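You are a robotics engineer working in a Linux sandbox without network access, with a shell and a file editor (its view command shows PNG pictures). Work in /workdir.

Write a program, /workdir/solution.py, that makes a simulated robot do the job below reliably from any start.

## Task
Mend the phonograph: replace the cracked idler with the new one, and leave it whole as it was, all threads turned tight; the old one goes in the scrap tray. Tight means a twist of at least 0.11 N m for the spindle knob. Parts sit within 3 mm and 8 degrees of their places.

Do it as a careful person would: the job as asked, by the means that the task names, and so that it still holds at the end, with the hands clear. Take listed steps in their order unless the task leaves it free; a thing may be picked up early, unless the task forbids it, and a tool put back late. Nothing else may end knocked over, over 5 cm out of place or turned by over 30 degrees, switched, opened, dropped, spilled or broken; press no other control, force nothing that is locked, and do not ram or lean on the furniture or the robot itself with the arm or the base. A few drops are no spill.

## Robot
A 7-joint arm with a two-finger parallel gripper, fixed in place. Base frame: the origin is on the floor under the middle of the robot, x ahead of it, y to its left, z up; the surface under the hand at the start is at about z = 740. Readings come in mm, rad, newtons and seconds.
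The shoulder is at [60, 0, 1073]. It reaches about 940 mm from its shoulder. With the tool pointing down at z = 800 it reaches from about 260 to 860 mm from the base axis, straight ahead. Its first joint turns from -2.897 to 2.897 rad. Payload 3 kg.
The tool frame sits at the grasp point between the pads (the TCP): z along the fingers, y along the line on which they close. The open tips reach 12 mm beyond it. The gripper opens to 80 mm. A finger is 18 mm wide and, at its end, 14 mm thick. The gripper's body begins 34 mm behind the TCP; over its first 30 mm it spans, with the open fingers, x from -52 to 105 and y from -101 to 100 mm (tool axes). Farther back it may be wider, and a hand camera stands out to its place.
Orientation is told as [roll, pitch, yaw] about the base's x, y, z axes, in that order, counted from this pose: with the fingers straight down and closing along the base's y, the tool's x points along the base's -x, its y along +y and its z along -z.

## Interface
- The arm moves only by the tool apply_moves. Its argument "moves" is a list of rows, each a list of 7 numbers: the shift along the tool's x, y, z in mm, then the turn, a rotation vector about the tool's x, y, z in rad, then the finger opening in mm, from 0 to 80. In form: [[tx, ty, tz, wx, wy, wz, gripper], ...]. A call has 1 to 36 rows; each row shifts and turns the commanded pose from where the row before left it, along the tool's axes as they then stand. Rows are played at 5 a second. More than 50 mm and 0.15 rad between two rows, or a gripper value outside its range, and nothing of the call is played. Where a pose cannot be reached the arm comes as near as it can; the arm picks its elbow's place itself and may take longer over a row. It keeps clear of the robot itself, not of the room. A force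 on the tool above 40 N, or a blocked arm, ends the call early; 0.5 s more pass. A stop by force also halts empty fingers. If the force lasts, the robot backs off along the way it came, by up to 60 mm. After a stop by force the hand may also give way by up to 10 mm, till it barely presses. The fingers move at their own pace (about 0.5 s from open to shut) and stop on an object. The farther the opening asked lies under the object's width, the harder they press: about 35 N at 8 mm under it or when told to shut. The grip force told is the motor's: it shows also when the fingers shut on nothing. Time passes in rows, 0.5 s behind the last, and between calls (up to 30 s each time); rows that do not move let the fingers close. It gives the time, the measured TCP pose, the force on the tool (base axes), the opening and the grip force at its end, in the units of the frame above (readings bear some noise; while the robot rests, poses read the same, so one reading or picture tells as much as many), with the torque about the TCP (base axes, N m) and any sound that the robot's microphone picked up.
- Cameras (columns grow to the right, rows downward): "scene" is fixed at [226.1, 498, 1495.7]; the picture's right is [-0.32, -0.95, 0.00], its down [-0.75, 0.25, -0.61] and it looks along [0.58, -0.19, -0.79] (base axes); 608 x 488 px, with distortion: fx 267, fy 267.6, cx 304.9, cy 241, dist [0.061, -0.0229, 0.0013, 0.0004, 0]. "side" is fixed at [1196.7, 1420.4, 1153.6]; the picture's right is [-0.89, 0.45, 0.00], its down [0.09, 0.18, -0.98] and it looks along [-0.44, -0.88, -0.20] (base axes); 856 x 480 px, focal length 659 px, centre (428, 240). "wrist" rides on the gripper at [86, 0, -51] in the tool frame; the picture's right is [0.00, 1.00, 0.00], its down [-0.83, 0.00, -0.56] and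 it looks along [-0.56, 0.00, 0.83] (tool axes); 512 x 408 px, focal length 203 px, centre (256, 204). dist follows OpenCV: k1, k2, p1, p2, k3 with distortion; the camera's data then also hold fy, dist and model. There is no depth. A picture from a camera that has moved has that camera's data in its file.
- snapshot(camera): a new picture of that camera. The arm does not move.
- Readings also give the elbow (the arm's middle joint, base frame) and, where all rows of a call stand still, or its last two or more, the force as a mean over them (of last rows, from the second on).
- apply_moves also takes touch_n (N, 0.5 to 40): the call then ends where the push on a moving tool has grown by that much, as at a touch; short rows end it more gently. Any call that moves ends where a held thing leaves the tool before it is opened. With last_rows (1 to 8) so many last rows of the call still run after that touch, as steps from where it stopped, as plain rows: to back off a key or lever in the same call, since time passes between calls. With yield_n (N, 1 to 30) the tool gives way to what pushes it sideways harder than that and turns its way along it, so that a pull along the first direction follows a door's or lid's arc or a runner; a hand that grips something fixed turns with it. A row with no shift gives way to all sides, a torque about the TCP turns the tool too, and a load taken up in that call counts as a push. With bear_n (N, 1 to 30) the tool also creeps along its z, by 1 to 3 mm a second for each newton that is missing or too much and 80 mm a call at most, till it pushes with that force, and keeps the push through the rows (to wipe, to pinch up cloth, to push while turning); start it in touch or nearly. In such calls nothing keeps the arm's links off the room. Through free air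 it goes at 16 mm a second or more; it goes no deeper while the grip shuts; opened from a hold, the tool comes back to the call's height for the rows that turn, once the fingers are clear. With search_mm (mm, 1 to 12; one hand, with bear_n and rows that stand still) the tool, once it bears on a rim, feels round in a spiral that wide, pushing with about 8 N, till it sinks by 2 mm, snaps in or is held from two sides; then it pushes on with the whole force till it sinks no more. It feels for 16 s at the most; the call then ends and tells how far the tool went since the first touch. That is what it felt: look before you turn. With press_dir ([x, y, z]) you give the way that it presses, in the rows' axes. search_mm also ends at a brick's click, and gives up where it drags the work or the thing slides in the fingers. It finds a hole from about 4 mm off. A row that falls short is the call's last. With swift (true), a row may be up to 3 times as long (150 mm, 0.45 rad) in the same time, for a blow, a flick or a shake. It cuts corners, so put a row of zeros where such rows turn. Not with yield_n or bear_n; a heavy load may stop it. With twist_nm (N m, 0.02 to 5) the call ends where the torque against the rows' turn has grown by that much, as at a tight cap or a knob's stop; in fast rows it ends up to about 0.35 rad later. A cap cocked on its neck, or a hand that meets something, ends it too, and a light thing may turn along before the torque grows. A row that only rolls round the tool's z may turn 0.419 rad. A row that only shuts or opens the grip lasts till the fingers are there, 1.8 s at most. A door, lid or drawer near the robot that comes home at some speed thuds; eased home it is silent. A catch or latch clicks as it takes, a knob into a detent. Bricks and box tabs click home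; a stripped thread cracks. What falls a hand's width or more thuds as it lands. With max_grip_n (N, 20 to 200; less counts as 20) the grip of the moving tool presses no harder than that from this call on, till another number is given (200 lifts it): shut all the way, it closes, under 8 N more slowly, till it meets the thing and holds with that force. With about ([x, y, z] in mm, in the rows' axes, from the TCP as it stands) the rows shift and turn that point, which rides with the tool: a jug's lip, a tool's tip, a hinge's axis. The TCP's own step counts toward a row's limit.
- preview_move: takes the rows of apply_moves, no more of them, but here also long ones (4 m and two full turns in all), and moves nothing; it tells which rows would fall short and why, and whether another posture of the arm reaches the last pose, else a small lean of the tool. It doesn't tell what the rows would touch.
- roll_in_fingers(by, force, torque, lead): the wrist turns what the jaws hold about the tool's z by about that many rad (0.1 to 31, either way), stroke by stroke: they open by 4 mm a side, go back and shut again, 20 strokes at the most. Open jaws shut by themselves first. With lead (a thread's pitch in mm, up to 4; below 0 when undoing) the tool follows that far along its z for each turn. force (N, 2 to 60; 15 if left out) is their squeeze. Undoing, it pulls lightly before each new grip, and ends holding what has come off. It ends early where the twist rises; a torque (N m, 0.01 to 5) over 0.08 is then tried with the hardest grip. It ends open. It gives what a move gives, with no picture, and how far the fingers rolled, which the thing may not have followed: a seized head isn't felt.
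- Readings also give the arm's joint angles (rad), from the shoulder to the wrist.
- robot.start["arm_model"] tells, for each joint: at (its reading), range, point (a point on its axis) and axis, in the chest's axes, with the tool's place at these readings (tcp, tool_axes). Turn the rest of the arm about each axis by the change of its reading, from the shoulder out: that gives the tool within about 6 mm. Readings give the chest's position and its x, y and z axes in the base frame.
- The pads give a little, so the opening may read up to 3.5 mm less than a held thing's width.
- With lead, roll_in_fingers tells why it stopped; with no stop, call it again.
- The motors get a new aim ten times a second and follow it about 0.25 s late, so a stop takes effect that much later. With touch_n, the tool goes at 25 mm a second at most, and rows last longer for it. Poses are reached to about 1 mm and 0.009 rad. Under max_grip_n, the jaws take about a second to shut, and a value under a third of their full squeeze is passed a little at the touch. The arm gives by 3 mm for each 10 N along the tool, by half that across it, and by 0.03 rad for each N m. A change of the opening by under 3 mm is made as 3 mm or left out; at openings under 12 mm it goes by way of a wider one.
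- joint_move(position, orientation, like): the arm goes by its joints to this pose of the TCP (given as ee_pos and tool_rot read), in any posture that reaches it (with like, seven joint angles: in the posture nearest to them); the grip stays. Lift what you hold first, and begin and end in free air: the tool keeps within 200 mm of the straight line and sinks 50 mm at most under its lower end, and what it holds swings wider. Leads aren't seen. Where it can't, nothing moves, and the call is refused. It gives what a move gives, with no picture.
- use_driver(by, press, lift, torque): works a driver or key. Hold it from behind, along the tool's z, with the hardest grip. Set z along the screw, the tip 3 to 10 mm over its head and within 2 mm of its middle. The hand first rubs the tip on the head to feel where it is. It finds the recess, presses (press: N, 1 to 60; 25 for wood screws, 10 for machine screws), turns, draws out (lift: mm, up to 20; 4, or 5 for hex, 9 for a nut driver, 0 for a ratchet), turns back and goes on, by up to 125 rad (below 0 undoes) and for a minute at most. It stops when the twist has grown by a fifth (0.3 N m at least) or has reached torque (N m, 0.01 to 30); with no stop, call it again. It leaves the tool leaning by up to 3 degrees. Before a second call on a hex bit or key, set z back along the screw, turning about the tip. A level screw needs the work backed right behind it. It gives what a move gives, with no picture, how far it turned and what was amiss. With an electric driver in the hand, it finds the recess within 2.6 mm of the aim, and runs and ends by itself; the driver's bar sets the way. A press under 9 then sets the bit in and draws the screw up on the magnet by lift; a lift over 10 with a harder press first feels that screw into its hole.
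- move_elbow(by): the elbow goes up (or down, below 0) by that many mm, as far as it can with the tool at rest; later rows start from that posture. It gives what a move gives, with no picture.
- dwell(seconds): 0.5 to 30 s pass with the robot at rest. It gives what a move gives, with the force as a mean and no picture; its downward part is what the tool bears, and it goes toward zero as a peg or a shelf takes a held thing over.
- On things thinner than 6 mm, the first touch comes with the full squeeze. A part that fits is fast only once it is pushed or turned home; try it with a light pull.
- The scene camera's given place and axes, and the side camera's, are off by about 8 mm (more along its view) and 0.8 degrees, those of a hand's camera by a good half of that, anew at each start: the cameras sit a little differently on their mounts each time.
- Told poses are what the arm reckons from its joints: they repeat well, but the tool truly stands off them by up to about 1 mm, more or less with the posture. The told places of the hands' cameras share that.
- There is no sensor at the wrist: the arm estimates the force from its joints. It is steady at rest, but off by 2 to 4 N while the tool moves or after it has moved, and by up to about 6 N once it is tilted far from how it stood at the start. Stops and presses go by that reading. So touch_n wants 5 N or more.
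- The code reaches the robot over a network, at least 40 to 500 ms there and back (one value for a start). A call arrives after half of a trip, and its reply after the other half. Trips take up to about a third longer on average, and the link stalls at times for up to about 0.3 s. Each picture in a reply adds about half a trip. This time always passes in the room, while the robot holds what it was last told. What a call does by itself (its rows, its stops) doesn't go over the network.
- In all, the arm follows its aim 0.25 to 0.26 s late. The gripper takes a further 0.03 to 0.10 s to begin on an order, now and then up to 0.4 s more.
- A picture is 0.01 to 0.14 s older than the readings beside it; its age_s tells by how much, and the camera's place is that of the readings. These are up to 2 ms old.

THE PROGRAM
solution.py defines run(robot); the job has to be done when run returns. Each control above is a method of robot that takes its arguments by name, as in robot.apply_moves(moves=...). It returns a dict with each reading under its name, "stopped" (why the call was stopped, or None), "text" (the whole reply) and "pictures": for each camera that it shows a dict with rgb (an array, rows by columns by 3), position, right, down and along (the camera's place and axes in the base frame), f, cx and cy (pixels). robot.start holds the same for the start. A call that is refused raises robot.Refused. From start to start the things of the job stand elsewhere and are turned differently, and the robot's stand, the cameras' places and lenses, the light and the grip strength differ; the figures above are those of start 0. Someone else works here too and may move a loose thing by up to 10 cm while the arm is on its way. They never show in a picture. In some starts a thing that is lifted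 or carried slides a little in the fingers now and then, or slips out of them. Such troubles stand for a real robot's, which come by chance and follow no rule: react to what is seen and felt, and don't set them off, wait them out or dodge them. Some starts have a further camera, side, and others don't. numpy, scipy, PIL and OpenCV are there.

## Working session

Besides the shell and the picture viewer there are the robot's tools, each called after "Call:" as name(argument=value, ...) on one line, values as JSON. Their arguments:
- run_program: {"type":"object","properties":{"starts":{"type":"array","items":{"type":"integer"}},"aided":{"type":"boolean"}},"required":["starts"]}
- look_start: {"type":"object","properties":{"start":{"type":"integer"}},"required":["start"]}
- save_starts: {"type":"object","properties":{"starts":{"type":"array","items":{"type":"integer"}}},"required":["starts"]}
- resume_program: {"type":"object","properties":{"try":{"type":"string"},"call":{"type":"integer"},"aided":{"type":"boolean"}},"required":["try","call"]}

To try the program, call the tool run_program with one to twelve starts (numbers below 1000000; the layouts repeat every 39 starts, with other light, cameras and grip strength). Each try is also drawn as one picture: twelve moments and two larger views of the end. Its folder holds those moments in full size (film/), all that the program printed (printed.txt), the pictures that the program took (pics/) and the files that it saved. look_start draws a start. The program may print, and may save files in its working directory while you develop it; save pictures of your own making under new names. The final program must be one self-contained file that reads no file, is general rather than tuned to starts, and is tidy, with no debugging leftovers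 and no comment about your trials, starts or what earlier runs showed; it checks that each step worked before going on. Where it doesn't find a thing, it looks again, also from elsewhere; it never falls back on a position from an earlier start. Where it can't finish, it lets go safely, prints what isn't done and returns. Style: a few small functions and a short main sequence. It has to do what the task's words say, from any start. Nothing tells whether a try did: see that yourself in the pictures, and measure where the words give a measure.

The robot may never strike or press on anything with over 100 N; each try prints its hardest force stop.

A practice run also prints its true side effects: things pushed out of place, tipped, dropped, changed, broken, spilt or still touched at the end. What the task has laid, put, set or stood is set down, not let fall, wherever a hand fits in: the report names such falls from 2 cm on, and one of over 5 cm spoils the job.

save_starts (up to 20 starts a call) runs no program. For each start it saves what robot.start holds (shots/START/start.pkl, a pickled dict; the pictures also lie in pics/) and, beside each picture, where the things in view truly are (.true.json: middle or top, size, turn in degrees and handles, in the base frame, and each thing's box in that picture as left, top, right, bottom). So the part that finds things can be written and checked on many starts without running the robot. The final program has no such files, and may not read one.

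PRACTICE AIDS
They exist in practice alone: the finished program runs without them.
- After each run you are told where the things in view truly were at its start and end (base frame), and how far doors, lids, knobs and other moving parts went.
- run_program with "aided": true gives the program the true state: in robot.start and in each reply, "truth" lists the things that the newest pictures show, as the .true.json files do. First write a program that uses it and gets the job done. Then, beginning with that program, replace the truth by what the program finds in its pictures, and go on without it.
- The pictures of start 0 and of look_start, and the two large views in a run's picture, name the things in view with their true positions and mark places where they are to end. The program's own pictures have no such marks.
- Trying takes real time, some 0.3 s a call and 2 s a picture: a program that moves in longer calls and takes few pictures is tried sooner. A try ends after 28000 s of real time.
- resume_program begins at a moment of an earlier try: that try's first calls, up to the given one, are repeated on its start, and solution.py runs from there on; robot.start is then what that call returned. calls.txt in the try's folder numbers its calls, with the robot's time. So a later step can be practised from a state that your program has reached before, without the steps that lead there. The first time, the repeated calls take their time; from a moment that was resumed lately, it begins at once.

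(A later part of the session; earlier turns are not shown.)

```bash
cd /workdir; cat > lg.sh <<'E'
#!/bin/bash
# lg.sh dir from to : compact log
sed -n "${2:-1},${3:-999}p" runs/$1/printed.txt | sed -E "s/persist\///; s/'stops so far: [0-9]+',? ?//; s/ r \[[^,]*, ([^,]*), ([^]]*)\]/ l\1 y\2/; s/ Mz [^ ]*//; s/ q \[[^]]*\]//; s/\{'touch_n': 6.0\}//; s/stopped in row [0-9]+: //; s/, /,/g; s/\[\]//; s/ +/ /g; s/^([0-9]+) .*\/([^\/ ]*\/[^\/ ]*\/[^\/ ]*) /\1 \2 /" | cut -c1-${4:-200}
E
chmod +x lg.sh; ./lg.sh 018_start0 1 215 170 | grep -v "turn_knob/\(move\|grip\)"
```

```text
1 find_platter/rise/move t 0.8 p [402.4,113.6,1090.3] l-0.002 y0.003 F [-1.3,0.8,-1.3] w 80.0 0.0 el 1380 
2 survey/find_platter/move t 2.7 p [620.1,150.5,1089.2] l0.003 y0.005 F [-0.2,1.8,-0.8] w 80.0 0.1 el 1381 
3 survey/find_platter/look snapshot
4 survey/move t 6.8 p [621.8,244.9,974.4] l0.0 y1.913 F [-1.5,0.7,-0.5] w 80.0 0.0 el 1350 
5 survey/look snapshot
6 survey/move t 8.2 p [622.1,245.2,888.8] l-0.002 y1.91 F [0.1,1.1,-0.3] w 80.0 0.1 el 1325 
7 survey/roll t 9.8 p [622.3,244.0,888.8] l-0.004 y-2.77 F [-0.5,0.4,-1.1] w 80.0 0.1 el 1320 
8 survey/look snapshot
9 survey/roll t 11.8 p [622.3,244.5,888.5] l-0.005 y1.806 F [0.5,1.2,-1.7] w 80.0 0.0 el 1325 
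10 survey/look snapshot
11 survey/roll t 13.9 p [621.8,244.4,888.6] l0.0 y0.101 F [-0.6,1.2,0.3] w 80.0 0.0 el 1324 
12 survey/look snapshot
13 survey/roll t 15.9 p [622.2,244.5,888.9] l-0.001 y-1.501 F [-1.5,2.5,0.3] w 80.0 0.0 el 1321 
14 survey/look snapshot
15 survey/touch_top/move t 17.9 p [626.9,245.1,874.2] l0.002 y-1.492 F [-1.4,1.5,0.2] w 0.0 26.8 el 1313 
16 survey/touch_top/feel t 19.9 p [627.1,245.1,864.1] l0.0 y-1.492 F [-2.0,2.0,0.7] w 0.0 26.5 el 1308 ['TOUCH']
17 touch_top/rise/move t 20.8 p [626.9,244.8,873.4] l0.002 y-1.492 F [0.5,1.0,-0.9] w 0.0 27.2 el 1313 
18 pass_over/rise/move t 22.7 p [626.5,244.3,918.5] l0.0 y-1.492 F [0.2,2.4,-0.5] w 0.0 26.2 el 1331 
19 travel/pass_over/move t 26.6 p [624.2,509.5,918.8] l0.002 y0.739 F [0.5,1.8,-2.1] w 0.0 26.5 el 1220 
20 travel/pass_over/raise_elbow {'by': 100} t 27.6 p [624.0,509.4,919.0] l0.0 y0.733 F [0.9,1.8,-2.1] w 0.0 26.5 el 1220 ['out of reach,approached as far as the arm can: 
21 <genexpr>/lookouts/look snapshot
22 unscrew/pass_over/move t 33.8 p [626.6,244.7,884.1] l0.004 y-1.597 F [-0.9,1.3,0.1] w 0.0 26.5 el 1317 
23 unscrew/pass_over/raise_elbow {'by': 100} t 35.2 p [626.9,244.6,884.2] l0.003 y-1.594 F [1.1,2.4,-0.9] w 0.0 26.5 el 1321 ['out of reach,approached as far as the arm c
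24 unscrew/touch_top/move t 36.2 p [627.0,244.8,880.7] l0.003 y-1.594 F [1.4,1.0,-0.2] w 0.0 26.7 el 1321 
25 unscrew/touch_top/feel t 38.7 p [626.7,244.5,864.4] l0.003 y-1.594 F [-1.0,1.2,0.0] w 0.0 26.8 el 1314 ['TOUCH']
26 touch_top/rise/move t 39.8 p [626.8,244.8,874.3] l0.0 y-1.593 F [0.0,-0.4,-0.8] w 0.0 26.6 el 1317 
28 unscrew/turn_knob/roll t 42.0 p [626.5,244.8,852.0] l0.0 y-1.593 F [-0.3,1.4,-0.9] w 37.1 0.0 el 1308 
31 unscrew/turn_knob/roll t 47.7 p [627.9,245.2,854.2] l0.005 y-2.27 F [3.2,2.4,-0.7] w 26.7 35.0 el 1259 
33 unscrew/turn_knob/roll t 52.8 p [627.7,243.8,852.9] l0.005 y-1.606 F [-1.3,-0.6,-1.1] w 36.7 0.1 el 1309 
36 unscrew/turn_knob/roll t 58.3 p [627.7,244.4,854.8] l0.002 y-2.278 F [-1.0,1.3,1.2] w 26.7 35.0 el 1261 
38 unscrew/turn_knob/roll t 63.0 p [626.5,244.6,853.8] l-0.002 y-1.602 F [-1.9,1.6,1.5] w 36.7 0.1 el 1309 
41 unscrew/turn_knob/roll t 68.5 p [627.5,244.6,856.2] l0.0 y-2.271 F [3.5,3.0,-3.1] w 26.3 34.9 el 1259 
43 unscrew/turn_knob/roll t 73.2 p [627.8,243.8,855.8] l-0.002 y-1.602 F [-0.1,0.4,0.0] w 37.3 0.1 el 1310 
46 unscrew/turn_knob/roll t 78.9 p [627.6,244.9,858.1] l0.0 y-2.267 F [2.3,-0.4,-0.2] w 26.4 35.1 el 1263 
48 unscrew/turn_knob/roll t 83.6 p [627.2,245.5,855.8] l0.0 y-1.594 F [0.0,0.2,-1.3] w 37.4 0.1 el 1310 
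51 unscrew/turn_knob/roll t 89.2 p [627.9,245.0,857.9] l0.004 y-2.269 F [2.2,3.1,-0.4] w 26.7 34.8 el 1261 
53 unscrew/turn_knob/roll t 94.0 p [626.9,244.3,857.2] l0.004 y-1.6 F [-0.4,1.6,1.0] w 36.7 0.0 el 1311 
56 unscrew/turn_knob/roll t 99.7 p [627.3,244.4,859.3] l0.0 y-2.276 F [-1.9,2.2,0.7] w 26.7 35.0 el 1263 
58 unscrew/turn_knob/roll t 104.4 p [627.3,243.7,858.7] l0.0 y-1.606 F [-0.7,1.8,-0.7] w 36.7 0.0 el 1311 
61 unscrew/turn_knob/roll t 109.9 p [627.2,244.3,860.5] l0.0 y-2.274 F [1.5,1.8,-0.8] w 26.8 35.3 el 1265 
62 take_off/unscrew/feel t 111.4 p [627.1,244.4,865.1] l-0.002 y-2.278 F [-0.6,0.6,-1.1] w 26.8 35.1 el 1265 
63 take_off/lift/move t 112.6 p [627.0,244.6,871.5] l-0.002 y-2.278 F [-1.6,1.9,-0.7] w 26.8 34.7 el 1268 
64 take_off/lift/move t 113.7 p [627.1,244.2,884.8] l-0.002 y-2.278 F [-0.6,0.6,-0.3] w 26.8 34.9 el 1275 
65 set_down/pass_over/move t 118.7 p [660.2,79.1,875.1] l0.002 y1.014 F [0.2,4.3,-1.2] w 26.8 35.2 el 1317 
66 set_down/pass_over/raise_elbow {'by': 100} t 120.0 p [659.9,79.7,874.4] l0.003 y1.005 F [-0.7,2.5,0.2] w 26.8 35.1 el 1323 ['out of reach,approached as far as the arm 
67 set_down/lower/move t 121.3 p [660.0,79.1,815.2] l0.003 y1.005 F [1.1,1.4,0.1] w 26.8 34.8 el 1295 
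68 set_down/lower/feel t 124.6 p [659.7,80.0,765.7] l0.003 y1.005 F [-1.3,0.5,0.8] w 26.8 35.1 el 1268 ['TOUCH']
69 release/grip/stay t 125.7 p [659.5,79.7,765.7] l0.003 y1.005 F [-0.89,0.8,0.56] w 36.8 0.1 el 1268 
70 pass_over/rise/move t 127.2 p [659.6,79.2,870.2] l0.002 y1.007 F [-1.4,2.8,-2.0] w 36.8 0.0 el 1321 
71 travel/pass_over/move t 128.9 p [628.1,244.8,869.9] l0.002 y0.401 F [-0.8,0.9,-2.1] w 47.8 0.0 el 1315 
72 travel/lower/feel t 129.8 p [627.3,245.1,867.5] l0.002 y0.407 F [0.1,1.4,1.1] w 47.8 0.2 el 1314 
73 take_off/take/look snapshot
74 take_off/take/move t 131.2 p [626.5,245.3,867.8] l0.002 y0.407 F [0.4,1.2,0.8] w 47.8 0.1 el 1314 
75 take/lower/feel t 133.3 p [626.8,245.0,838.1] l0.002 y0.407 F [-0.7,1.4,-1.5] w 47.8 0.1 el 1301 
76 take/grip/stay t 134.4 p [626.7,245.0,837.6] l0.0 y0.407 F [-0.59,1.02,-1.41] w 36.0 35.2 el 1301 
77 take_off/lift/move t 135.5 p [626.4,244.6,842.7] l0.002 y0.407 F [-0.2,2.4,-3.8] w 36.0 34.9 el 1304 
78 take_off/lift/move t 137.5 p [626.0,245.0,900.5] l0.002 y0.407 F [-0.9,1.5,-3.7] w 36.0 35.0 el 1327 
79 pass_over/rise/move t 138.4 p [626.4,245.0,902.7] l0.002 y0.407 F [-0.5,1.3,-3.8] w 36.0 34.4 el 1328 
80 set_down/pass_over/move t 141.3 p [583.7,-19.5,902.0] l0.002 y0.407 F [1.3,0.2,-3.9] w 36.0 35.2 el 1367 
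81 set_down/lower/move t 142.9 p [584.8,-20.2,805.7] l0.0 y0.409 F [0.3,0.9,-4.3] w 36.0 35.6 el 1328 
82 set_down/lower/feel t 144.6 p [584.3,-20.0,793.6] l0.002 y0.407 F [-0.7,2.0,-3.0] w 36.0 35.5 el 1322 ['TOUCH']
83 release/grip/stay t 145.7 p [584.3,-20.0,793.5] l-0.005 y0.407 F [-0.63,1.71,-0.21] w 48.0 0.0 el 1322 
84 pass_over/rise/move t 146.9 p [583.7,-20.4,870.0] l-0.004 y0.407 F [-0.3,0.1,-1.5] w 48.0 0.2 el 1357 
85 travel/pass_over/move t 149.2 p [665.1,290.4,870.7] l0.0 y0.405 F [-1.3,0.5,-1.0] w 24.1 0.0 el 1284 
86 travel/lower/feel t 150.9 p [664.7,290.5,846.1] l-0.004 y0.405 F [-0.9,1.4,0.2] w 24.1 0.0 el 1272 
87 take_off/take/look snapshot
88 take_off/take/move t 152.3 p [664.7,290.4,846.3] l-0.004 y0.405 F [-1.0,1.3,0.0] w 24.1 0.0 el 1272 
89 take/lower/feel t 154.4 p [664.9,289.8,816.2] l-0.003 y0.407 F [-0.8,0.3,-0.7] w 24.1 0.1 el 1258 
90 take/grip/stay t 155.5 p [665.2,289.3,816.1] l-0.003 y0.405 F [-0.21,-0.83,-0.48] w 13.7 35.4 el 1258 
91 take_off/lift/move t 156.7 p [665.1,289.3,816.2] l0.0 y0.405 F [3.4,-0.8,-11.5] w 13.7 35.4 el 1258 
92 take_off/lift/move t 157.8 p [664.8,290.3,826.4] l-0.002 y0.407 F [1.0,1.3,-2.4] w 13.7 35.3 el 1263 ['heard: pop']
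a pose is out of reach; trying again
93 pass_over/rise/move t 159.6 p [665.1,289.9,872.4] l-0.003 y0.405 F [-1.3,0.6,-0.5] w 13.7 34.6 el 1285 
94 set_down/pass_over/move t 161.1 p [679.0,205.7,871.4] l-0.001 y0.312 F [-0.6,1.1,-0.7] w 13.7 35.3 el 1297 
95 set_down/lower/feel t 165.1 p [679.0,204.8,802.6] l-0.003 y0.312 F [-1.8,1.5,1.1] w 13.7 34.9 el 1264 ['TOUCH']
96 release/grip/stay t 166.2 p [679.0,204.7,802.5] l-0.001 y0.312 F [-1.2,1.44,0.1] w 23.7 0.0 el 1264 
97 let_go/rise/move t 167.5 p [678.9,205.0,918.2] l-0.003 y0.312 F [-0.5,1.2,-1.0] w 23.7 0.1 el 1315 
98 travel/pass_over/move t 168.7 p [678.9,204.6,870.0] l0.0 y0.303 F [-0.9,1.4,1.3] w 23.7 0.1 el 1296 
99 travel/lower/feel t 171.0 p [678.8,204.7,831.3] l0.0 y0.303 F [-0.4,1.0,0.1] w 23.7 0.1 el 1278 
100 take_off/take/look snapshot
101 take_off/take/move t 172.4 p [680.4,205.5,831.7] l0.0 y0.303 F [-2.0,1.7,-1.1] w 23.7 0.2 el 1278 
102 take/lower/feel t 174.4 p [680.1,205.4,801.8] l0.0 y0.303 F [-0.2,1.8,-1.5] w 23.7 0.1 el 1262 
103 take/grip/stay t 175.5 p [680.0,205.4,801.4] l0.0 y0.303 F [-0.08,1.93,-1.24] w 13.8 34.7 el 1262 
104 take_off/lift/move t 176.6 p [679.9,205.3,807.4] l0.0 y0.303 F [-0.1,2.2,-1.0] w 13.8 35.1 el 1265 
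105 take_off/lift/move t 177.5 p [679.8,205.3,810.8] l0.0 y0.303 F [-1.2,0.2,-0.8] w 13.8 34.9 el 1266 
106 pass_over/rise/move t 179.5 p [679.4,205.0,870.1] l0.0 y0.303 F [0.5,0.0,-0.9] w 13.8 34.9 el 1296 
107 set_down/pass_over/move t 180.4 p [679.0,204.5,871.1] l0.0 y0.312 F [-0.8,1.4,-1.4] w 13.8 35.5 el 1296 
108 set_down/lower/feel t 184.5 p [679.5,204.6,801.0] l0.0 y0.312 F [-1.6,0.5,0.3] w 13.8 34.7 el 1263 ['TOUCH']
109 release/grip/stay t 185.4 p [679.5,204.6,801.0] l0.0 y0.312 F [-1.02,0.75,-0.29] w 23.8 0.1 el 1263 
110 pass_over/rise/move t 186.7 p [678.2,204.4,869.1] l0.001 y0.313 F [-1.5,1.1,-0.9] w 23.8 0.1 el 1296 
111 travel/pass_over/move t 187.8 p [666.2,290.4,869.0] l0.0 y0.309 F [0.5,0.6,-2.0] w 52.8 0.0 el 1282 
112 travel/lower/feel t 189.9 p [665.9,290.2,835.4] l-0.002 y0.311 F [-1.4,1.1,0.2] w 52.8 0.0 el 1267 
113 take_off/take/look snapshot
114 take_off/take/move t 191.3 p [665.5,289.4,835.6] l-0.002 y0.309 F [-1.1,1.1,0.0] w 52.8 0.1 el 1267 
115 take/lower/feel t 193.2 p [666.1,289.8,806.2] l0.0 y0.311 F [-0.2,0.7,-0.4] w 52.8 0.0 el 1252 
116 take/grip/stay t 194.9 p [665.9,289.7,805.9] l0.0 y0.311 F [-0.26,0.63,-0.43] w 42.0 35.9 el 1252 
117 take_off/lift/move t 196.0 p [665.6,289.7,811.2] l0.0 y0.311 F [0.2,-0.4,-1.9] w 42.0 35.2 el 1255 
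118 take_off/lift/move t 197.3 p [665.1,289.7,832.2] l0.0 y0.311 F [-0.9,-0.2,-1.6] w 42.0 35.6 el 1265 
119 pass_over/rise/move t 199.1 p [665.0,289.6,872.7] l0.004 y0.309 F [-1.4,0.5,-2.0] w 42.0 35.4 el 1284 
120 scrap/pass_over/move t 204.9 p [593.9,604.7,874.0] l0.154 y-2.48 F [-0.6,-0.2,-1.2] w 42.0 35.3 el 1152 
121 scrap/pass_over/raise_elbow {'by': 100} t 206.4 p [592.9,605.7,873.4] l0.154 y-2.482 F [-1.3,1.7,1.2] w 42.0 35.0 el 1167 ['out of reach,approached as far as the arm 
122 scrap/look snapshot
123 set_down/pass_over/move t 208.0 p [594.5,605.3,801.5] l0.201 y-2.578 F [-0.6,-0.1,0.2] w 42.0 35.2 el 1135 
124 set_down/lower/feel t 210.4 p [595.1,605.1,769.5] l0.199 y-2.578 F [-0.7,1.9,0.7] w 42.0 35.2 el 1111 ['TOUCH']
125 release/grip/stay t 211.6 p [595.2,605.1,769.5] l0.199 y-2.578 F [-0.59,2.34,0.22] w 52.0 0.0 el 1111 
126 confirm/rise/move t 212.6 p [595.2,605.3,804.6] l0.201 y-2.578 F [-0.8,1.8,-0.1] w 52.0 0.1 el 1136 
127 scrap/confirm/look snapshot
128 pass_over/rise/move t 214.2 p [595.6,605.0,817.9] l0.198 y-2.58 F [-1.2,-0.4,0.4] w 52.0 0.1 el 1144 
129 travel/pass_over/move t 217.8 p [622.4,560.8,822.9] l0.122 y1.827 F [-1.7,1.8,-1.1] w 52.0 0.0 el 1066 ['the forearm leant on something,up to 29 N','the arm was block
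the arm was stopped (the arm was blocked (forearm on something outside); the commanded pose is now the measured one); trying again
130 let_go/rise/move t 219.2 p [622.0,560.2,916.7] l0.002 y1.827 F [0.0,0.6,-1.5] w 52.0 0.0 el 1160 ['the forearm leant on something,up to 17 N',]
131 travel/pass_over/move t 224.4 p [663.5,485.9,811.1] l0.0 y-1.297 F [0.1,1.8,-2.6] w 52.0 0.2 el 1142 
132 travel/pass_over/raise_elbow {'by': 100} t 225.6 p [663.1,485.7,811.1] l0.0 y-1.292 F [-1.9,1.2,-1.4] w 52.0 0.1 el 1147 ['out of reach,approached as far as the arm c
133 travel/lower/feel t 227.3 p [663.2,485.3,790.8] l0.0 y-1.292 F [-1.2,1.9,-1.1] w 52.0 0.1 el 1136 
134 take_off/take/look snapshot
135 take_off/take/move t 228.7 p [666.5,485.6,791.2] l0.0 y-1.292 F [-2.1,1.0,-0.9] w 52.0 0.0 el 1132 
136 take/lower/feel t 230.6 p [666.1,485.5,761.5] l0.0 y-1.293 F [0.3,-0.2,-1.2] w 52.0 0.0 el 1112 
137 take/grip/stay t 232.2 p [666.0,485.6,761.5] l0.0 y-1.292 F [0.23,-0.08,-1.14] w 41.9 34.7 el 1112 
138 take_off/lift/move t 233.4 p [666.2,485.3,767.4] l0.0 y-1.292 F [-1.1,0.1,-1.7] w 41.9 35.4 el 1116 
139 take_off/lift/move t 234.3 p [665.9,485.2,771.6] l0.0 y-1.292 F [-0.8,1.2,-1.2] w 41.9 35.1 el 1120 
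140 pass_over/rise/move t 237.1 p [665.8,485.0,870.8] l0.0 y-1.292 F [-1.3,2.4,-1.1] w 41.9 35.0 el 1177 
141 travel/pass_over/move t 240.2 p [665.5,289.8,871.4] l0.004 y0.306 F [-1.6,0.6,-0.3] w 41.9 35.0 el 1283 
142 travel/pass_over/raise_elbow {'by': 100} t 241.2 p [665.8,289.6,870.9] l0.004 y0.306 F [-1.7,0.6,-0.6] w 41.9 35.1 el 1283 ['out of reach,approached as far as the arm
143 travel/lower/feel t 243.5 p [665.7,290.0,831.5] l0.004 y0.306 F [-1.5,1.7,-0.8] w 41.9 35.1 el 1265 
144 slip_on/lower/feel t 246.6 p [665.9,289.6,805.8] l0.004 y0.306 F [-1.1,2.8,0.2] w 41.9 35.2 el 1252 ['TOUCH']
145 release/grip/stay t 247.8 p [665.9,289.6,805.8] l0.004 y0.306 F [-0.69,2.97,-0.3] w 51.9 0.0 el 1252 
146 confirm/rise/move t 248.7 p [665.5,289.5,839.6] l0.004 y0.306 F [-0.7,2.7,-1.6] w 51.9 0.1 el 1270 
147 put_on/confirm/look snapshot
148 pass_over/rise/move t 250.1 p [665.6,289.4,869.6] l0.004 y0.306 F [-0.5,-0.7,-2.3] w 51.9 0.0 el 1283 
149 travel/pass_over/move t 251.2 p [679.0,206.1,869.6] l0.003 y0.316 F [-1.5,3.4,-1.1] w 23.9 0.0 el 1295 
150 travel/lower/feel t 253.6 p [679.6,205.3,832.8] l0.004 y0.314 F [-1.5,1.1,-0.1] w 23.9 0.0 el 1278 
151 take_off/take/look snapshot
152 take_off/take/move t 255.1 p [679.1,203.9,832.3] l0.004 y0.314 F [-1.7,0.9,-0.3] w 23.9 0.1 el 1278 
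153 take/lower/feel t 257.2 p [679.4,204.4,801.8] l0.004 y0.314 F [-0.1,-0.6,-0.6] w 23.9 0.0 el 1263 
154 take/grip/stay t 258.3 p [679.2,204.5,802.0] l-0.004 y0.314 F [-0.34,-0.24,-0.46] w 13.7 35.0 el 1264 
155 take_off/lift/move t 259.4 p [679.2,204.2,808.2] l-0.005 y0.314 F [-1.6,0.9,-3.2] w 13.7 34.9 el 1267 
156 take_off/lift/move t 260.3 p [679.3,204.4,811.6] l-0.004 y0.314 F [0.4,1.0,-3.1] w 13.7 34.9 el 1269 
157 pass_over/rise/move t 262.2 p [678.9,203.8,871.0] l0.002 y0.314 F [-0.4,1.2,-2.2] w 13.7 34.7 el 1297 
158 travel/pass_over/move t 263.8 p [665.8,290.3,870.9] l0.0 y0.403 F [-0.4,0.6,-0.7] w 13.7 34.7 el 1283 
159 travel/lower/feel t 266.1 p [666.0,289.9,832.5] l-0.002 y0.403 F [0.8,1.2,-2.0] w 13.7 35.3 el 1266 
160 slip_on/lower/feel t 268.4 p [666.4,289.9,816.8] l-0.002 y0.403 F [-0.6,0.3,0.1] w 13.7 35.3 el 1257 ['TOUCH']
161 press_on/press/stay {'bear_n': 22,'press_dir': [-6.776263578034403e-21,-0.0002999999955,0.9999999550000005]} t 271.5 p [666.3,289.8,814.9] l-0.007 y0.403 F [-8.94,-3.
162 release/grip/stay t 273.5 p [666.3,289.9,814.7] l-0.007 y0.403 F [0.07,1.09,-2.15] w 23.8 0.1 el 1258 
163 confirm/rise/move t 274.4 p [666.0,289.4,837.6] l0.007 y0.403 F [0.1,2.1,-1.7] w 23.8 0.0 el 1268 
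164 confirm/rise/move t 275.3 p [666.2,289.7,849.2] l0.005 y0.403 F [-1.2,0.0,-2.0] w 23.8 0.1 el 1274 
165 press_on/confirm/look snapshot
166 pass_over/rise/move t 276.7 p [666.3,290.0,869.9] l0.005 y0.403 F [-1.8,1.5,-1.9] w 23.8 0.0 el 1283 
167 travel/pass_over/move t 279.0 p [584.5,-20.2,870.6] l-0.004 y0.409 F [0.7,1.2,-1.3] w 47.8 0.2 el 1357 
168 travel/lower/move t 280.1 p [584.7,-20.2,824.5] l-0.002 y0.407 F [-0.6,1.7,0.0] w 47.8 0.1 el 1338 
169 take_off/take/look snapshot
170 take_off/take/move t 281.4 p [584.5,-19.7,824.1] l-0.002 y0.407 F [-0.3,1.2,0.1] w 47.8 0.1 el 1338 
171 take/lower/move t 282.3 p [584.9,-19.6,816.2] l-0.002 y0.407 F [0.4,1.0,-0.2] w 47.8 0.0 el 1334 
172 take/lower/feel t 284.0 p [584.7,-19.7,793.4] l-0.002 y0.407 F [-1.2,1.1,0.9] w 47.8 0.1 el 1321 
173 take/grip/stay t 285.6 p [584.7,-19.6,793.6] l0.003 y0.407 F [-0.88,1.05,1.61] w 36.0 34.7 el 1322 
174 take_off/lift/move t 286.8 p [584.3,-19.3,799.4] l0.003 y0.407 F [0.1,0.8,-3.0] w 36.0 34.6 el 1324 
175 take_off/lift/move t 287.7 p [584.4,-19.6,804.2] l0.003 y0.407 F [-1.0,0.6,-4.1] w 36.0 35.4 el 1327 
176 pass_over/rise/move t 290.4 p [584.5,-19.6,902.9] l-0.002 y0.406 F [-0.4,1.3,-4.3] w 36.0 34.8 el 1368 
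177 travel/pass_over/move t 293.3 p [627.6,244.8,903.1] l-0.002 y0.406 F [-2.1,1.7,-3.4] w 35.9 34.3 el 1328 
178 travel/lower/feel t 294.2 p [627.3,244.6,900.8] l-0.003 y0.406 F [-1.3,1.0,-2.7] w 35.9 34.6 el 1328 
179 slip_on/lower/feel t 299.3 p [628.1,245.2,842.8] l-0.002 y0.406 F [-2.0,0.4,-0.8] w 35.9 35.1 el 1304 ['TOUCH']
180 slip_on/lower/feel t 300.5 p [627.4,244.4,842.8] l-0.002 y0.406 F [0.3,0.7,-3.0] w 35.9 34.8 el 1304 ['TOUCH']
181 release/grip/stay t 301.7 p [627.5,244.5,842.9] l-0.003 y0.406 F [0.29,1.44,-0.77] w 47.8 0.1 el 1304 
182 confirm/rise/move t 302.6 p [627.6,244.8,877.5] l-0.003 y0.406 F [-0.4,0.6,-0.8] w 47.8 0.1 el 1319 
183 put_on/confirm/look snapshot
184 travel/pass_over/move t 304.8 p [659.8,79.8,869.4] l-0.005 y1.016 F [-1.9,1.3,-0.8] w 36.9 0.0 el 1322 
185 travel/lower/move t 305.9 p [659.0,79.6,812.7] l0.005 y1.011 F [-1.1,1.8,-1.2] w 36.9 0.0 el 1296 
186 travel/lower/feel t 307.4 p [659.3,79.6,793.9] l0.004 y1.009 F [-2.2,1.0,-0.7] w 36.9 0.0 el 1285 
187 take_off/take/look snapshot
188 take_off/take/move t 308.9 p [660.8,80.0,794.1] l0.004 y1.009 F [-2.3,2.6,-0.9] w 36.9 0.1 el 1284 
189 take/lower/feel t 311.0 p [660.0,79.4,764.3] l0.004 y1.009 F [-2.7,0.8,-0.9] w 36.9 0.1 el 1268 
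190 take/grip/stay t 312.2 p [659.9,79.4,763.9] l0.004 y1.009 F [-1.73,0.75,-1.18] w 26.9 34.6 el 1268 
191 take_off/lift/move t 313.4 p [660.0,79.5,769.8] l0.004 y1.009 F [-1.6,1.7,-1.2] w 26.9 35.2 el 1272 
192 take_off/lift/move t 314.4 p [659.7,79.9,773.8] l-0.005 y1.01 F [-0.9,1.4,-0.8] w 26.9 34.6 el 1274 
193 pass_over/rise/move t 317.1 p [659.4,80.1,872.7] l-0.003 y1.009 F [-1.2,2.0,-2.7] w 26.9 34.9 el 1323 
194 travel/pass_over/move t 319.2 p [627.9,243.7,872.8] l0.002 y0.412 F [0.7,1.4,-1.7] w 26.8 35.4 el 1316 
195 travel/lower/feel t 320.1 p [628.2,244.9,870.7] l0.002 y0.405 F [-1.3,0.9,-0.6] w 26.8 34.7 el 1315 
196 slip_on/lower/feel t 322.2 p [627.5,244.4,859.5] l0.002 y0.405 F [-3.3,0.7,-0.7] w 26.8 35.1 el 1311 ['TOUCH']
197 slip_on/lower/feel t 323.5 p [627.1,244.6,857.0] l0.002 y0.405 F [-1.8,0.3,-1.1] w 26.8 34.7 el 1310 ['TOUCH']
198 screw_on/roll {'bear_n': 5} t 325.7 p [627.3,244.5,856.3] l0.003 y-1.597 F [-3.4,-0.2,3.1] w 26.7 35.7 el 1307 
199 release/grip/stay t 326.8 p [627.8,244.4,853.7] l-0.005 y-1.597 F [-1.4,0.55,-0.02] w 36.7 0.1 el 1305 
201 screw_on/turn_knob/roll t 331.2 p [627.9,244.9,858.0] l-0.002 y-2.271 F [1.4,1.5,-0.1] w 36.7 0.0 el 1284 
204 screw_on/turn_knob/roll {'bear_n': 5} t 338.2 p [627.3,244.1,856.2] l-0.002 y-1.595 F [-5.7,-0.8,5.8] w 26.7 34.8 el 1308 
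206 screw_on/turn_knob/roll t 343.0 p [627.8,244.5,853.6] l0.0 y-2.271 F [0.0,0.6,-1.9] w 36.7 0.0 el 1281 
210 screw_on/turn_knob/roll t 349.7 p [627.3,244.0,855.0] l-0.006 y-1.597 F [-1.1,-1.4,-0.4] w 26.8 21.1 el 1306 
212 screw_on/turn_knob/roll t 354.4 p [626.7,244.9,855.6] l-0.002 y-2.267 F [-0.6,1.9,-0.9] w 36.8 0.1 el 1280 
```

```bash
cd /workdir && ls && wc -l src/* && cat src/a_head* src/b_arm*
```

```text
armgeo.py
build.sh
cal0.py
cam.py
collect.py
crop.py
fix0.npy
lg.sh
lib0.py
m0.npy
mont.py
mounts.pkl
pics
runs
shots
solution.py
src
start0
t.py
t1.py
t2.py
t3.py
t4.py
t5.py
t6.py
t7.py
t8.py
tab.py
vm.py
vt.py
   89 src/a_head.py
  133 src/b_arm.py
   55 src/c_parts.py
  116 src/d_view.py
   24 src/dbg.py
  126 src/e_bench.py
  338 src/f_job.py
  881 total
"""Mend the phonograph: swap the cracked idler for the new one and close it up again.

Lengths are in mm, angles in rad, all in the robot's base frame. The place of a
part is the middle of its underside.
"""
from contextlib import suppress
from dataclasses import dataclass, replace

import cv2
import numpy as np
from scipy.ndimage import map_coordinates
from scipy.optimize import least_squares
from scipy.spatial import KDTree
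from scipy.spatial.transform import Rotation

UP = np.array([0.0, 0.0, 1.0])
SHOULDER = np.array([60.0, 0.0, 1073.0])
TIPS = 12.0                 # the finger tips stand out this far beyond the TCP
SPARE = 10.0                # the fingers open this much wider than a part
YAW_SPAN = (-2.0, 3.6)      # yaw that the wrist allows, counted from the arm's bearing
EASY_REACH = 695.0          # shoulder to wrist, with the elbow still well up
LEANS = (0.0, 0.05, 0.1, 0.15, 0.2, 0.3, 0.4, 0.55, 0.7)
TABLE_TOP = 740.0           # roughly; the heights that count are felt
LOOKOUT_HEIGHT = 1090.0
LOOKOUTS = ((620, 150), (620, -150), (480, 400), (480, -400))
TRIES = 5


class Trouble(Exception):
    """A step did not work as it should."""


def tool_axes(angles):
    """The tool's axes as columns, for [roll, pitch, yaw]."""
    return Rotation.from_euler("xyz", angles).as_matrix() @ np.diag([-1.0, 1.0, -1.0])


def bearing(point):
    return np.arctan2(point[1], point[0] - SHOULDER[0])


def at_height(point, z):
    return np.array([point[0], point[1], z], float)


def apart(a, b):
    """Distance as seen from above."""
    return np.linalg.norm(np.asarray(a)[..., :2] - np.asarray(b)[..., :2], axis=-1)


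def circle(radius, height=0.0, count=48):
    turn = np.linspace(0, 2 * np.pi, count, endpoint=False)
    return np.stack([radius * np.cos(turn), radius * np.sin(turn), np.full(count, height)], 1)


def grid(middle, reach, step):
    """Points in a level square round a middle."""
    ticks = np.arange(-reach, reach + step / 2, step)
    return np.stack([*np.meshgrid(ticks, ticks), np.zeros((len(ticks),) * 2)], -1).reshape(-1, 3) + middle


def line(corners):
    """Points along a line through these corners."""
    return np.concatenate([np.linspace(a, b, int(apart(a, b) / 4) + 2) for a, b in zip(corners, corners[1:])])


@dataclass
class Box:
    """A level rectangle."""
    middle: np.ndarray
    yaw: float
    half: np.ndarray

    @classmethod
    def around(cls, points, z):
        middle, size, degrees = cv2.minAreaRect(points[:, :2].astype(np.float32))
        return cls(at_height(middle, z), np.radians(degrees), np.array(size) / 2)

    def depth(self, points):
        """How far inside the points lie."""
        local = Rotation.from_euler("z", -self.yaw).apply(points - self.middle)
        return (self.half - abs(local[..., :2])).min(-1)

    def outline(self):
        x, y = self.half
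        corners = [(-x, -y, 0), (x, -y, 0), (x, y, 0), (-x, y, 0), (-x, -y, 0)]
        return self.middle + Rotation.from_euler("z", self.yaw).apply(line(corners))


# ---------------------------------------------------------------- the arm

class Arm:
    """Moves to absolute poses, keeping track of the commanded one."""

    def __init__(self, robot):
        self.robot = robot
        self.reply = robot.start
        self.opening = min(80.0, self.width)
        self.held, self.lean = None, 0.0
        self.aim, self.angles = self.position, self.measured_angles()

    @property
    def position(self):
        return np.array(self.reply["ee_pos"], float)

    @property
    def width(self):
        return self.reply["grip_width"]

    def measured_angles(self):
        """Roll, pitch and yaw, the yaw counted through as the wrist has turned."""
        angles = np.array(self.reply["tool_rot"], float)
        wound = bearing(self.position) - self.reply["joint angles"][6]
        angles[2] += 2 * np.pi * np.round((wound - angles[2]) / (2 * np.pi))
        return angles

    def follow(self, gain=1.0):
        """Draw the commanded pose, as it is kept here, toward the measured one."""
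        shift, turn = self.position - self.aim, self.measured_angles() - self.angles
        self.aim = self.aim + shift * np.where(abs(shift) > 2.0, 1.0, gain)
        self.angles = self.angles + turn * np.where(abs(turn) > 0.02, 1.0, gain)

    def play(self, rows, **options):
        """Play rows. True if a touch or a search, as asked for, ended them."""
        self.reply = self.robot.apply_moves(moves=np.array(rows, float).tolist(), **options)
        stop = self.reply["stopped"] or ""
        if "measured one" in stop:
            self.follow()
        if self.held and ("left the tool" in stop or self.width < self.held.width - 4):
            part, self.held = self.held, None
            raise Trouble(f"the {part.name} slipped out of the fingers")
        if stop and not options:
            self.follow()
            raise Trouble(f"the arm was stopped ({stop})")
        return bool(stop)

    def rows_to(self, goal, angles, step):
        shift, turn = goal - self.aim, angles - self.angles
        count = int(max(1, np.ceil(np.linalg.norm(shift) / step), np.ceil(np.linalg.norm(turn) / 0.145)))
        axes = [tool_axes(self.angles + turn * i / count) for i in range(count + 1)]
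        self.aim, self.angles = goal, angles
        return [[*(a.T @ shift / count), *Rotation.from_matrix(a.T @ b).as_rotvec(), self.opening]
                for a, b in zip(axes, axes[1:])]

    def move(self, goal, yaw=None, lean=None, opening=None, step=None):
        """Go straight to a pose through free air; a lean tips the fingers toward the camera's side."""
        self.lean = self.lean if lean is None else lean
        self.opening = self.opening if opening is None else opening
        angles = np.array([0.0, self.lean, self.angles[2] if yaw is None else yaw])
        for _ in range(2):
            rows = self.rows_to(np.array(goal, float), angles, step or (25 if self.held else 45))
            for first in range(0, len(rows), 36):
                self.play(rows[first:first + 36])
            self.follow(0.3)
            if np.linalg.norm(self.position - goal) < 2.5:
                return
        raise Trouble("a pose is out of reach")

    def rise(self, z, step=None):
        if self.aim[2] < z - 1:
            self.move(at_height(self.aim, z), step=step)

    def feel(self, z, force=6.0, step=5.0):
        """Go straight down or up to height z. True if a touch came first."""
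        rows = self.rows_to(at_height(self.aim, z), self.angles, step)
        touched = self.play(rows, touch_n=force)
        if touched:
            self.aim = at_height(self.aim, self.position[2])
        return touched

    def roll(self, by, rise=0.0, **options):
        """Turn the upright hand about its own axis, anticlockwise from above."""
        count = int(max(1, np.ceil(abs(by) / 0.417)))
        self.aim, self.angles = self.aim + rise * UP, self.angles + by * UP
        return self.play([[0, 0, -rise / count, 0, 0, -by / count, self.opening]] * count, **options)

    def stay(self, rows=1, **options):
        return self.play([[0, 0, 0, 0, 0, 0, self.opening]] * rows, **options)

    def grip(self, opening):
        self.opening = opening
        self.stay()

    def press(self, force, rows=12, **options):
        """Bear straight down for a while. True if something snapped home."""
        self.stay(rows, bear_n=force, press_dir=(-tool_axes(self.angles)[2]).tolist(), **options)
        self.follow()
        return "snap" in self.reply["text"]

    def tighten(self, by, torque, pitch):
        """Turn what is between the fingers clockwise. True once the torque is reached."""
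        self.reply = self.robot.roll_in_fingers(by=by, torque=torque, lead=pitch, force=30)
        self.opening = self.width
        self.follow()
        return "torque asked" in self.reply["text"]

    def raise_elbow(self):
        self.reply = self.robot.move_elbow(by=100)


def wrist_of(tcp, axes):
    """Where the wrist joint is for a pose of the tool."""
    outward = np.array([np.cos(bearing(tcp)), np.sin(bearing(tcp)), -0.5])
    outward -= (outward @ axes[:, 2]) * axes[:, 2]
    return tcp - 207 * axes[:, 2] - 88 * outward / np.linalg.norm(outward)


def hand_clearance(tcp, axes, opening, obstacles):
    """The gap between the hand and the nearest obstacle; obstacles are points on tops."""
    inner = opening / 2
    boxes = np.array([[-9, 9, inner, inner + 14, TIPS],         # x from, to, |y| from, to, z of the underside
                      [-9, 9, inner, inner + 20, -3],
                      [-10, 10, inner, inner + 26, -11],
                      [-24, 24, 0, 102, -34],
                      [-52, 0, 0, 19, -46],
                      [0, 105, 0, 20, -47]])[:, :, None]
    x, y, z = ((obstacles - tcp) @ axes).T
    gaps = np.array([np.maximum(boxes[:, 0] - x, x - boxes[:, 1]),
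                     np.maximum(boxes[:, 2] - abs(y), abs(y) - boxes[:, 3]), z - boxes[:, 4]])
    return (np.linalg.norm(np.maximum(gaps, 0), axis=0) + np.minimum(gaps.max(0), 0)).min(initial=np.inf)
```

```bash
cd /workdir && cat src/c_parts* src/d_view*
```

```text
# ---------------------------------------------------------------- the parts

@dataclass(frozen=True)
class Rim:
    """A round edge of a part, across which a colour cue changes by about `contrast` (inside minus outside)."""
    radius: float
    low: float
    high: float
    cue: str
    contrast: float
    margin: float = 3.0
    either_way: bool = False


@dataclass(frozen=True)
class Part:
    name: str
    rims: tuple             # the first one is used for measuring
    tops: tuple             # radius and height of its steps, the widest first
    width: float            # what the grip reads on it
    hold: float             # finger tips above its underside
    seat: tuple             # its place in the phonograph
    shaft: float            # how far its shaft stands out above the seat
    slack: float            # up to this height above the seat it has found the shaft

    @property
    def radius(self):
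        return self.tops[0][0]

    @property
    def height(self):
        return self.tops[-1][1]


# Places in the phonograph count from where the spindle meets the deck; y runs toward the tone arm.
KNOB = Part("spindle knob", (Rim(13.2, 16, 16, "light", 0.25),), ((14, 16),), 27.0, 3.3, (0, 0, 47.4), 9.6, 7.9)
PLATTER = Part("platter", (Rim(83.5, 30.5, 30.5, "light", -0.4, 6), Rim(19, 43, 43, "light", 0.5, 7)),
               ((87.5, 30.5), (60, 30.5), (19, 43)), 37.6, 33.0, (0, 0, 4), 53, 6)
CAP = Part("idler cap", (Rim(6.6, 0, 10, "red", 0.3),), ((7.5, 10),), 14.0, 1.0, (42, 42, 13.7), 6.7, 4.8)
OLD_IDLER = Part("cracked idler", (Rim(14.8, 9, 9, "light", -0.25), Rim(22, 0, 9, "red", 0.1, either_way=True)),
                 ((22, 9),), 42.3, 1.5, (42, 42, 4), 16.2, 6)
NEW_IDLER = replace(OLD_IDLER, name="new idler", rims=(Rim(14.9, 9, 9, "light", 0.6), Rim(22, 0, 9, "light", -0.3)))

CASE_MIDDLE, CASE_HALF, CASE_BORDER = np.array([5.0, 40.0, 0.0]), np.array([110.0, 145.0]), 8.0
FITTINGS = np.concatenate([circle(4, 57, 8), circle(3, 20, 8) + [42, 42, 0], circle(3, 12, 8) + [17, 52, 0],
                           circle(10, 46, 16) + [-62, 141, 0],
                           line([(-92, 136, 42), (60, 130, 42), (92, 110, 42), (98, 130, 42), (45, 146, 42),
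                                 (-92, 146, 42)])])
BOARD, TABLE, TRAY_FLOOR, TRAY_RIM = -40.0, -49.0, -36.0, -16.0     # heights from the deck
TRAY_HALF = np.array([45.0, 55.0])
PITCH, THREAD = 1.0, 6.3                                            # the knob's thread and its length
STROKE_RISE = PITCH * (YAW_SPAN[1] - YAW_SPAN[0]) / (2 * np.pi)
TIGHT = 0.2                                                         # N m, well over the 0.11 asked for


# ---------------------------------------------------------------- seeing

class View:
    """A picture of the hand camera. `mount` corrects the camera's told place and axes."""

    def __init__(self, picture, tcp, axes, opening, mount):
        self.picture, self.tcp, self.axes, self.opening = picture, tcp, axes, opening
        r, g, b = cv2.split(cv2.GaussianBlur(picture["rgb"].astype(np.float32), (0, 0), 0.7))
        self.cues = {"light": np.log((r + g) / 2 + 8), "red": (r - g) / (r + g + 20), "warm": (r - b) / (r + b + 20)}
        self.middle = np.array([picture["cx"], picture["cy"]]) - 0.5
        self.remount(mount)

    def remount(self, mount):
        told = Rotation.from_matrix(np.array([self.picture[k] for k in ("right", "down", "along")], float).T)
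        self.eye = np.array(self.picture["position"]) + told.apply(mount[:3])
        self.frame = (told * Rotation.from_rotvec(mount[3:])).as_matrix()

    def pixels(self, points):
        local = (points - self.eye) @ self.frame
        return local[..., :2] / np.maximum(local[..., 2:], 1.0) * self.picture["f"] + self.middle

    def on_plane(self, pixels, z):
        rays = np.insert((pixels - self.middle) / self.picture["f"], 2, 1.0, axis=-1) @ self.frame.T
        return self.eye + rays * ((z - self.eye[2]) / rays[..., 2])[..., None]

    def shows(self, points):
        """Which points lie in the picture and are not behind the hand."""
        size = np.array(self.picture["rgb"].shape[1::-1])
        seen = (abs(self.pixels(points) - size / 2) < size / 2 - 3).all(-1)
        eye, local = (self.eye - self.tcp) @ self.axes, (points - self.tcp) @ self.axes
        for face in (9, -9):
            share = (eye[0] - face) / np.maximum(eye[0] - local[..., :1], 1e-6)
            _, y, z = np.moveaxis(eye + (local - eye) * share, -1, 0)
            depth = abs(y) - self.opening / 2
            finger = (z < TIPS + 2) & (depth > -2) & (depth < np.interp(z, [-20, -3], [29, 16]))
            seen &= (share[..., 0] > 1) | ~(finger | (z < -25))
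        return seen

    def read(self, cue, points):
        """The cue at these points; NaN where they are not seen."""
        values = map_coordinates(self.cues[cue], np.moveaxis(self.pixels(points), -1, 0)[::-1], order=1)
        return np.where(self.shows(points), values, np.nan)

    def outline(self, rim, places, count):
        """Points on a rim's outline for each place, and the outward directions there."""
        outward = circle(1.0, 0.0, count)
        facing = (self.eye - places) @ outward.T > rim.radius
        return places[:, None] + rim.radius * outward + np.where(facing, rim.low, rim.high)[..., None] * UP, outward

    def match(self, rims, places):
        """How well the rims show at each place: 1 or more is a good match."""
        scores = np.full(len(places), np.inf)
        for rim in rims:
            alive = np.flatnonzero(scores > 0.2)
            for batch in np.array_split(alive, len(alive) // 8000 + 1) if len(alive) else []:
                points, outward = self.outline(rim, places[batch], 20)
                step = self.read(rim.cue, points - rim.margin * outward) - self.read(rim.cue, points + rim.margin * outward)
                step, seen = abs(step) if rim.either_way else step, np.isfinite(step).sum(1)
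                weaker = np.take_along_axis(np.sort(step / rim.contrast), np.outer(seen, [1, 2]) // 5, axis=1)
                scores[batch] = np.minimum(scores[batch], np.where(seen > 12, weaker.mean(1), 0))
        return scores

    def edge(self, rim, place, reach):
        """The pixels of the innermost clear edge within `reach` of the rim, and the rim's heights there."""
        points, outward = self.outline(rim, place[None], 90)
        across = np.linspace(-reach, reach, 41)
        lines = points[0][:, None] + outward[:, None] * across[:, None]
        slope = cv2.GaussianBlur(-np.gradient(self.read(rim.cue, lines), across, axis=1) / rim.contrast, (7, 1), 1.5)
        inner = slope[:, 1:-1]
        peaks = (inner >= slope[:, :-2]) & (inner > slope[:, 2:]) & (inner > np.maximum(0.1, 0.5 * slope.max(1))[:, None])
        found = lines[np.arange(len(lines)), peaks.argmax(1) + 1][peaks.any(1)]
        return self.pixels(found), found[:, 2] - place[2]

    def measure(self, part, place):
        """Fit the part's first rim near a place. None if it does not fit."""
        rim = part.rims[0]
        for reach in (rim.margin, 2.0):
            pixels, heights = self.edge(rim, place, reach)
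            if len(pixels) < 30:
                return None
            points = self.on_plane(pixels, place[2] + heights)
            fit = least_squares(lambda v: np.append(apart(points, v) - v[2], v[2] - rim.radius),
                                [*place[:2], rim.radius], loss="cauchy", f_scale=0.3)
            place = at_height(fit.x, place[2])
        return place if (abs(fit.fun) < 0.8).sum() > 25 and abs(fit.x[2] - rim.radius) < 1.2 + 0.02 * rim.radius else None

    def find(self, part, places):
        """The part's place, searched among these. None if it is not there."""
        places = places[self.shows(places + part.rims[0].high * UP)]
        scores = self.match(part.rims, places)
        return self.measure(part, places[scores.argmax()]) if len(places) and scores.max() > 0.6 else None


def calibrate(views, platter):
    """Fit the camera's mount and the platter's place to the mat's edge, seen from several sides."""
    rim, spread = PLATTER.rims[0], np.array([4, 4, 4, 0.01, 0.01, 0.01])
    values = np.array([0, 0, 0, 0, 0, 0, *platter[:2], rim.radius])
    near = np.concatenate([grid(platter + dz * UP, 21, 3) for dz in range(-16, 17, 4)])
    places = [near[view.match([replace(rim, margin=3.5)], near).argmax()] for view in views]

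    def misfit(values):
        for view in views:
            view.remount(values[:6])
        gaps = [apart(view.on_plane(pixels, platter[2] + heights), values[6:8]) - values[8]
                for view, (pixels, heights) in zip(views, edges)]
        return np.concatenate([*gaps, 0.5 * values[:6] / spread, 3 * (values[8:] - rim.radius)])

    for reach in (7.0, 5.0, 3.0, 2.0):
        edges = [view.edge(rim, place, reach) for view, place in zip(views, places)]
        fit = least_squares(misfit, values, loss="soft_l1", f_scale=0.3, x_scale=[*spread, 1, 1, 1])
        values, places = fit.x, [at_height(fit.x[6:], platter[2])] * len(views)
    if (abs(misfit(values)) < 0.6).sum() < 45 * len(views):
        raise Trouble("the pictures of the platter do not agree")
    return values[:6], places[0]
```

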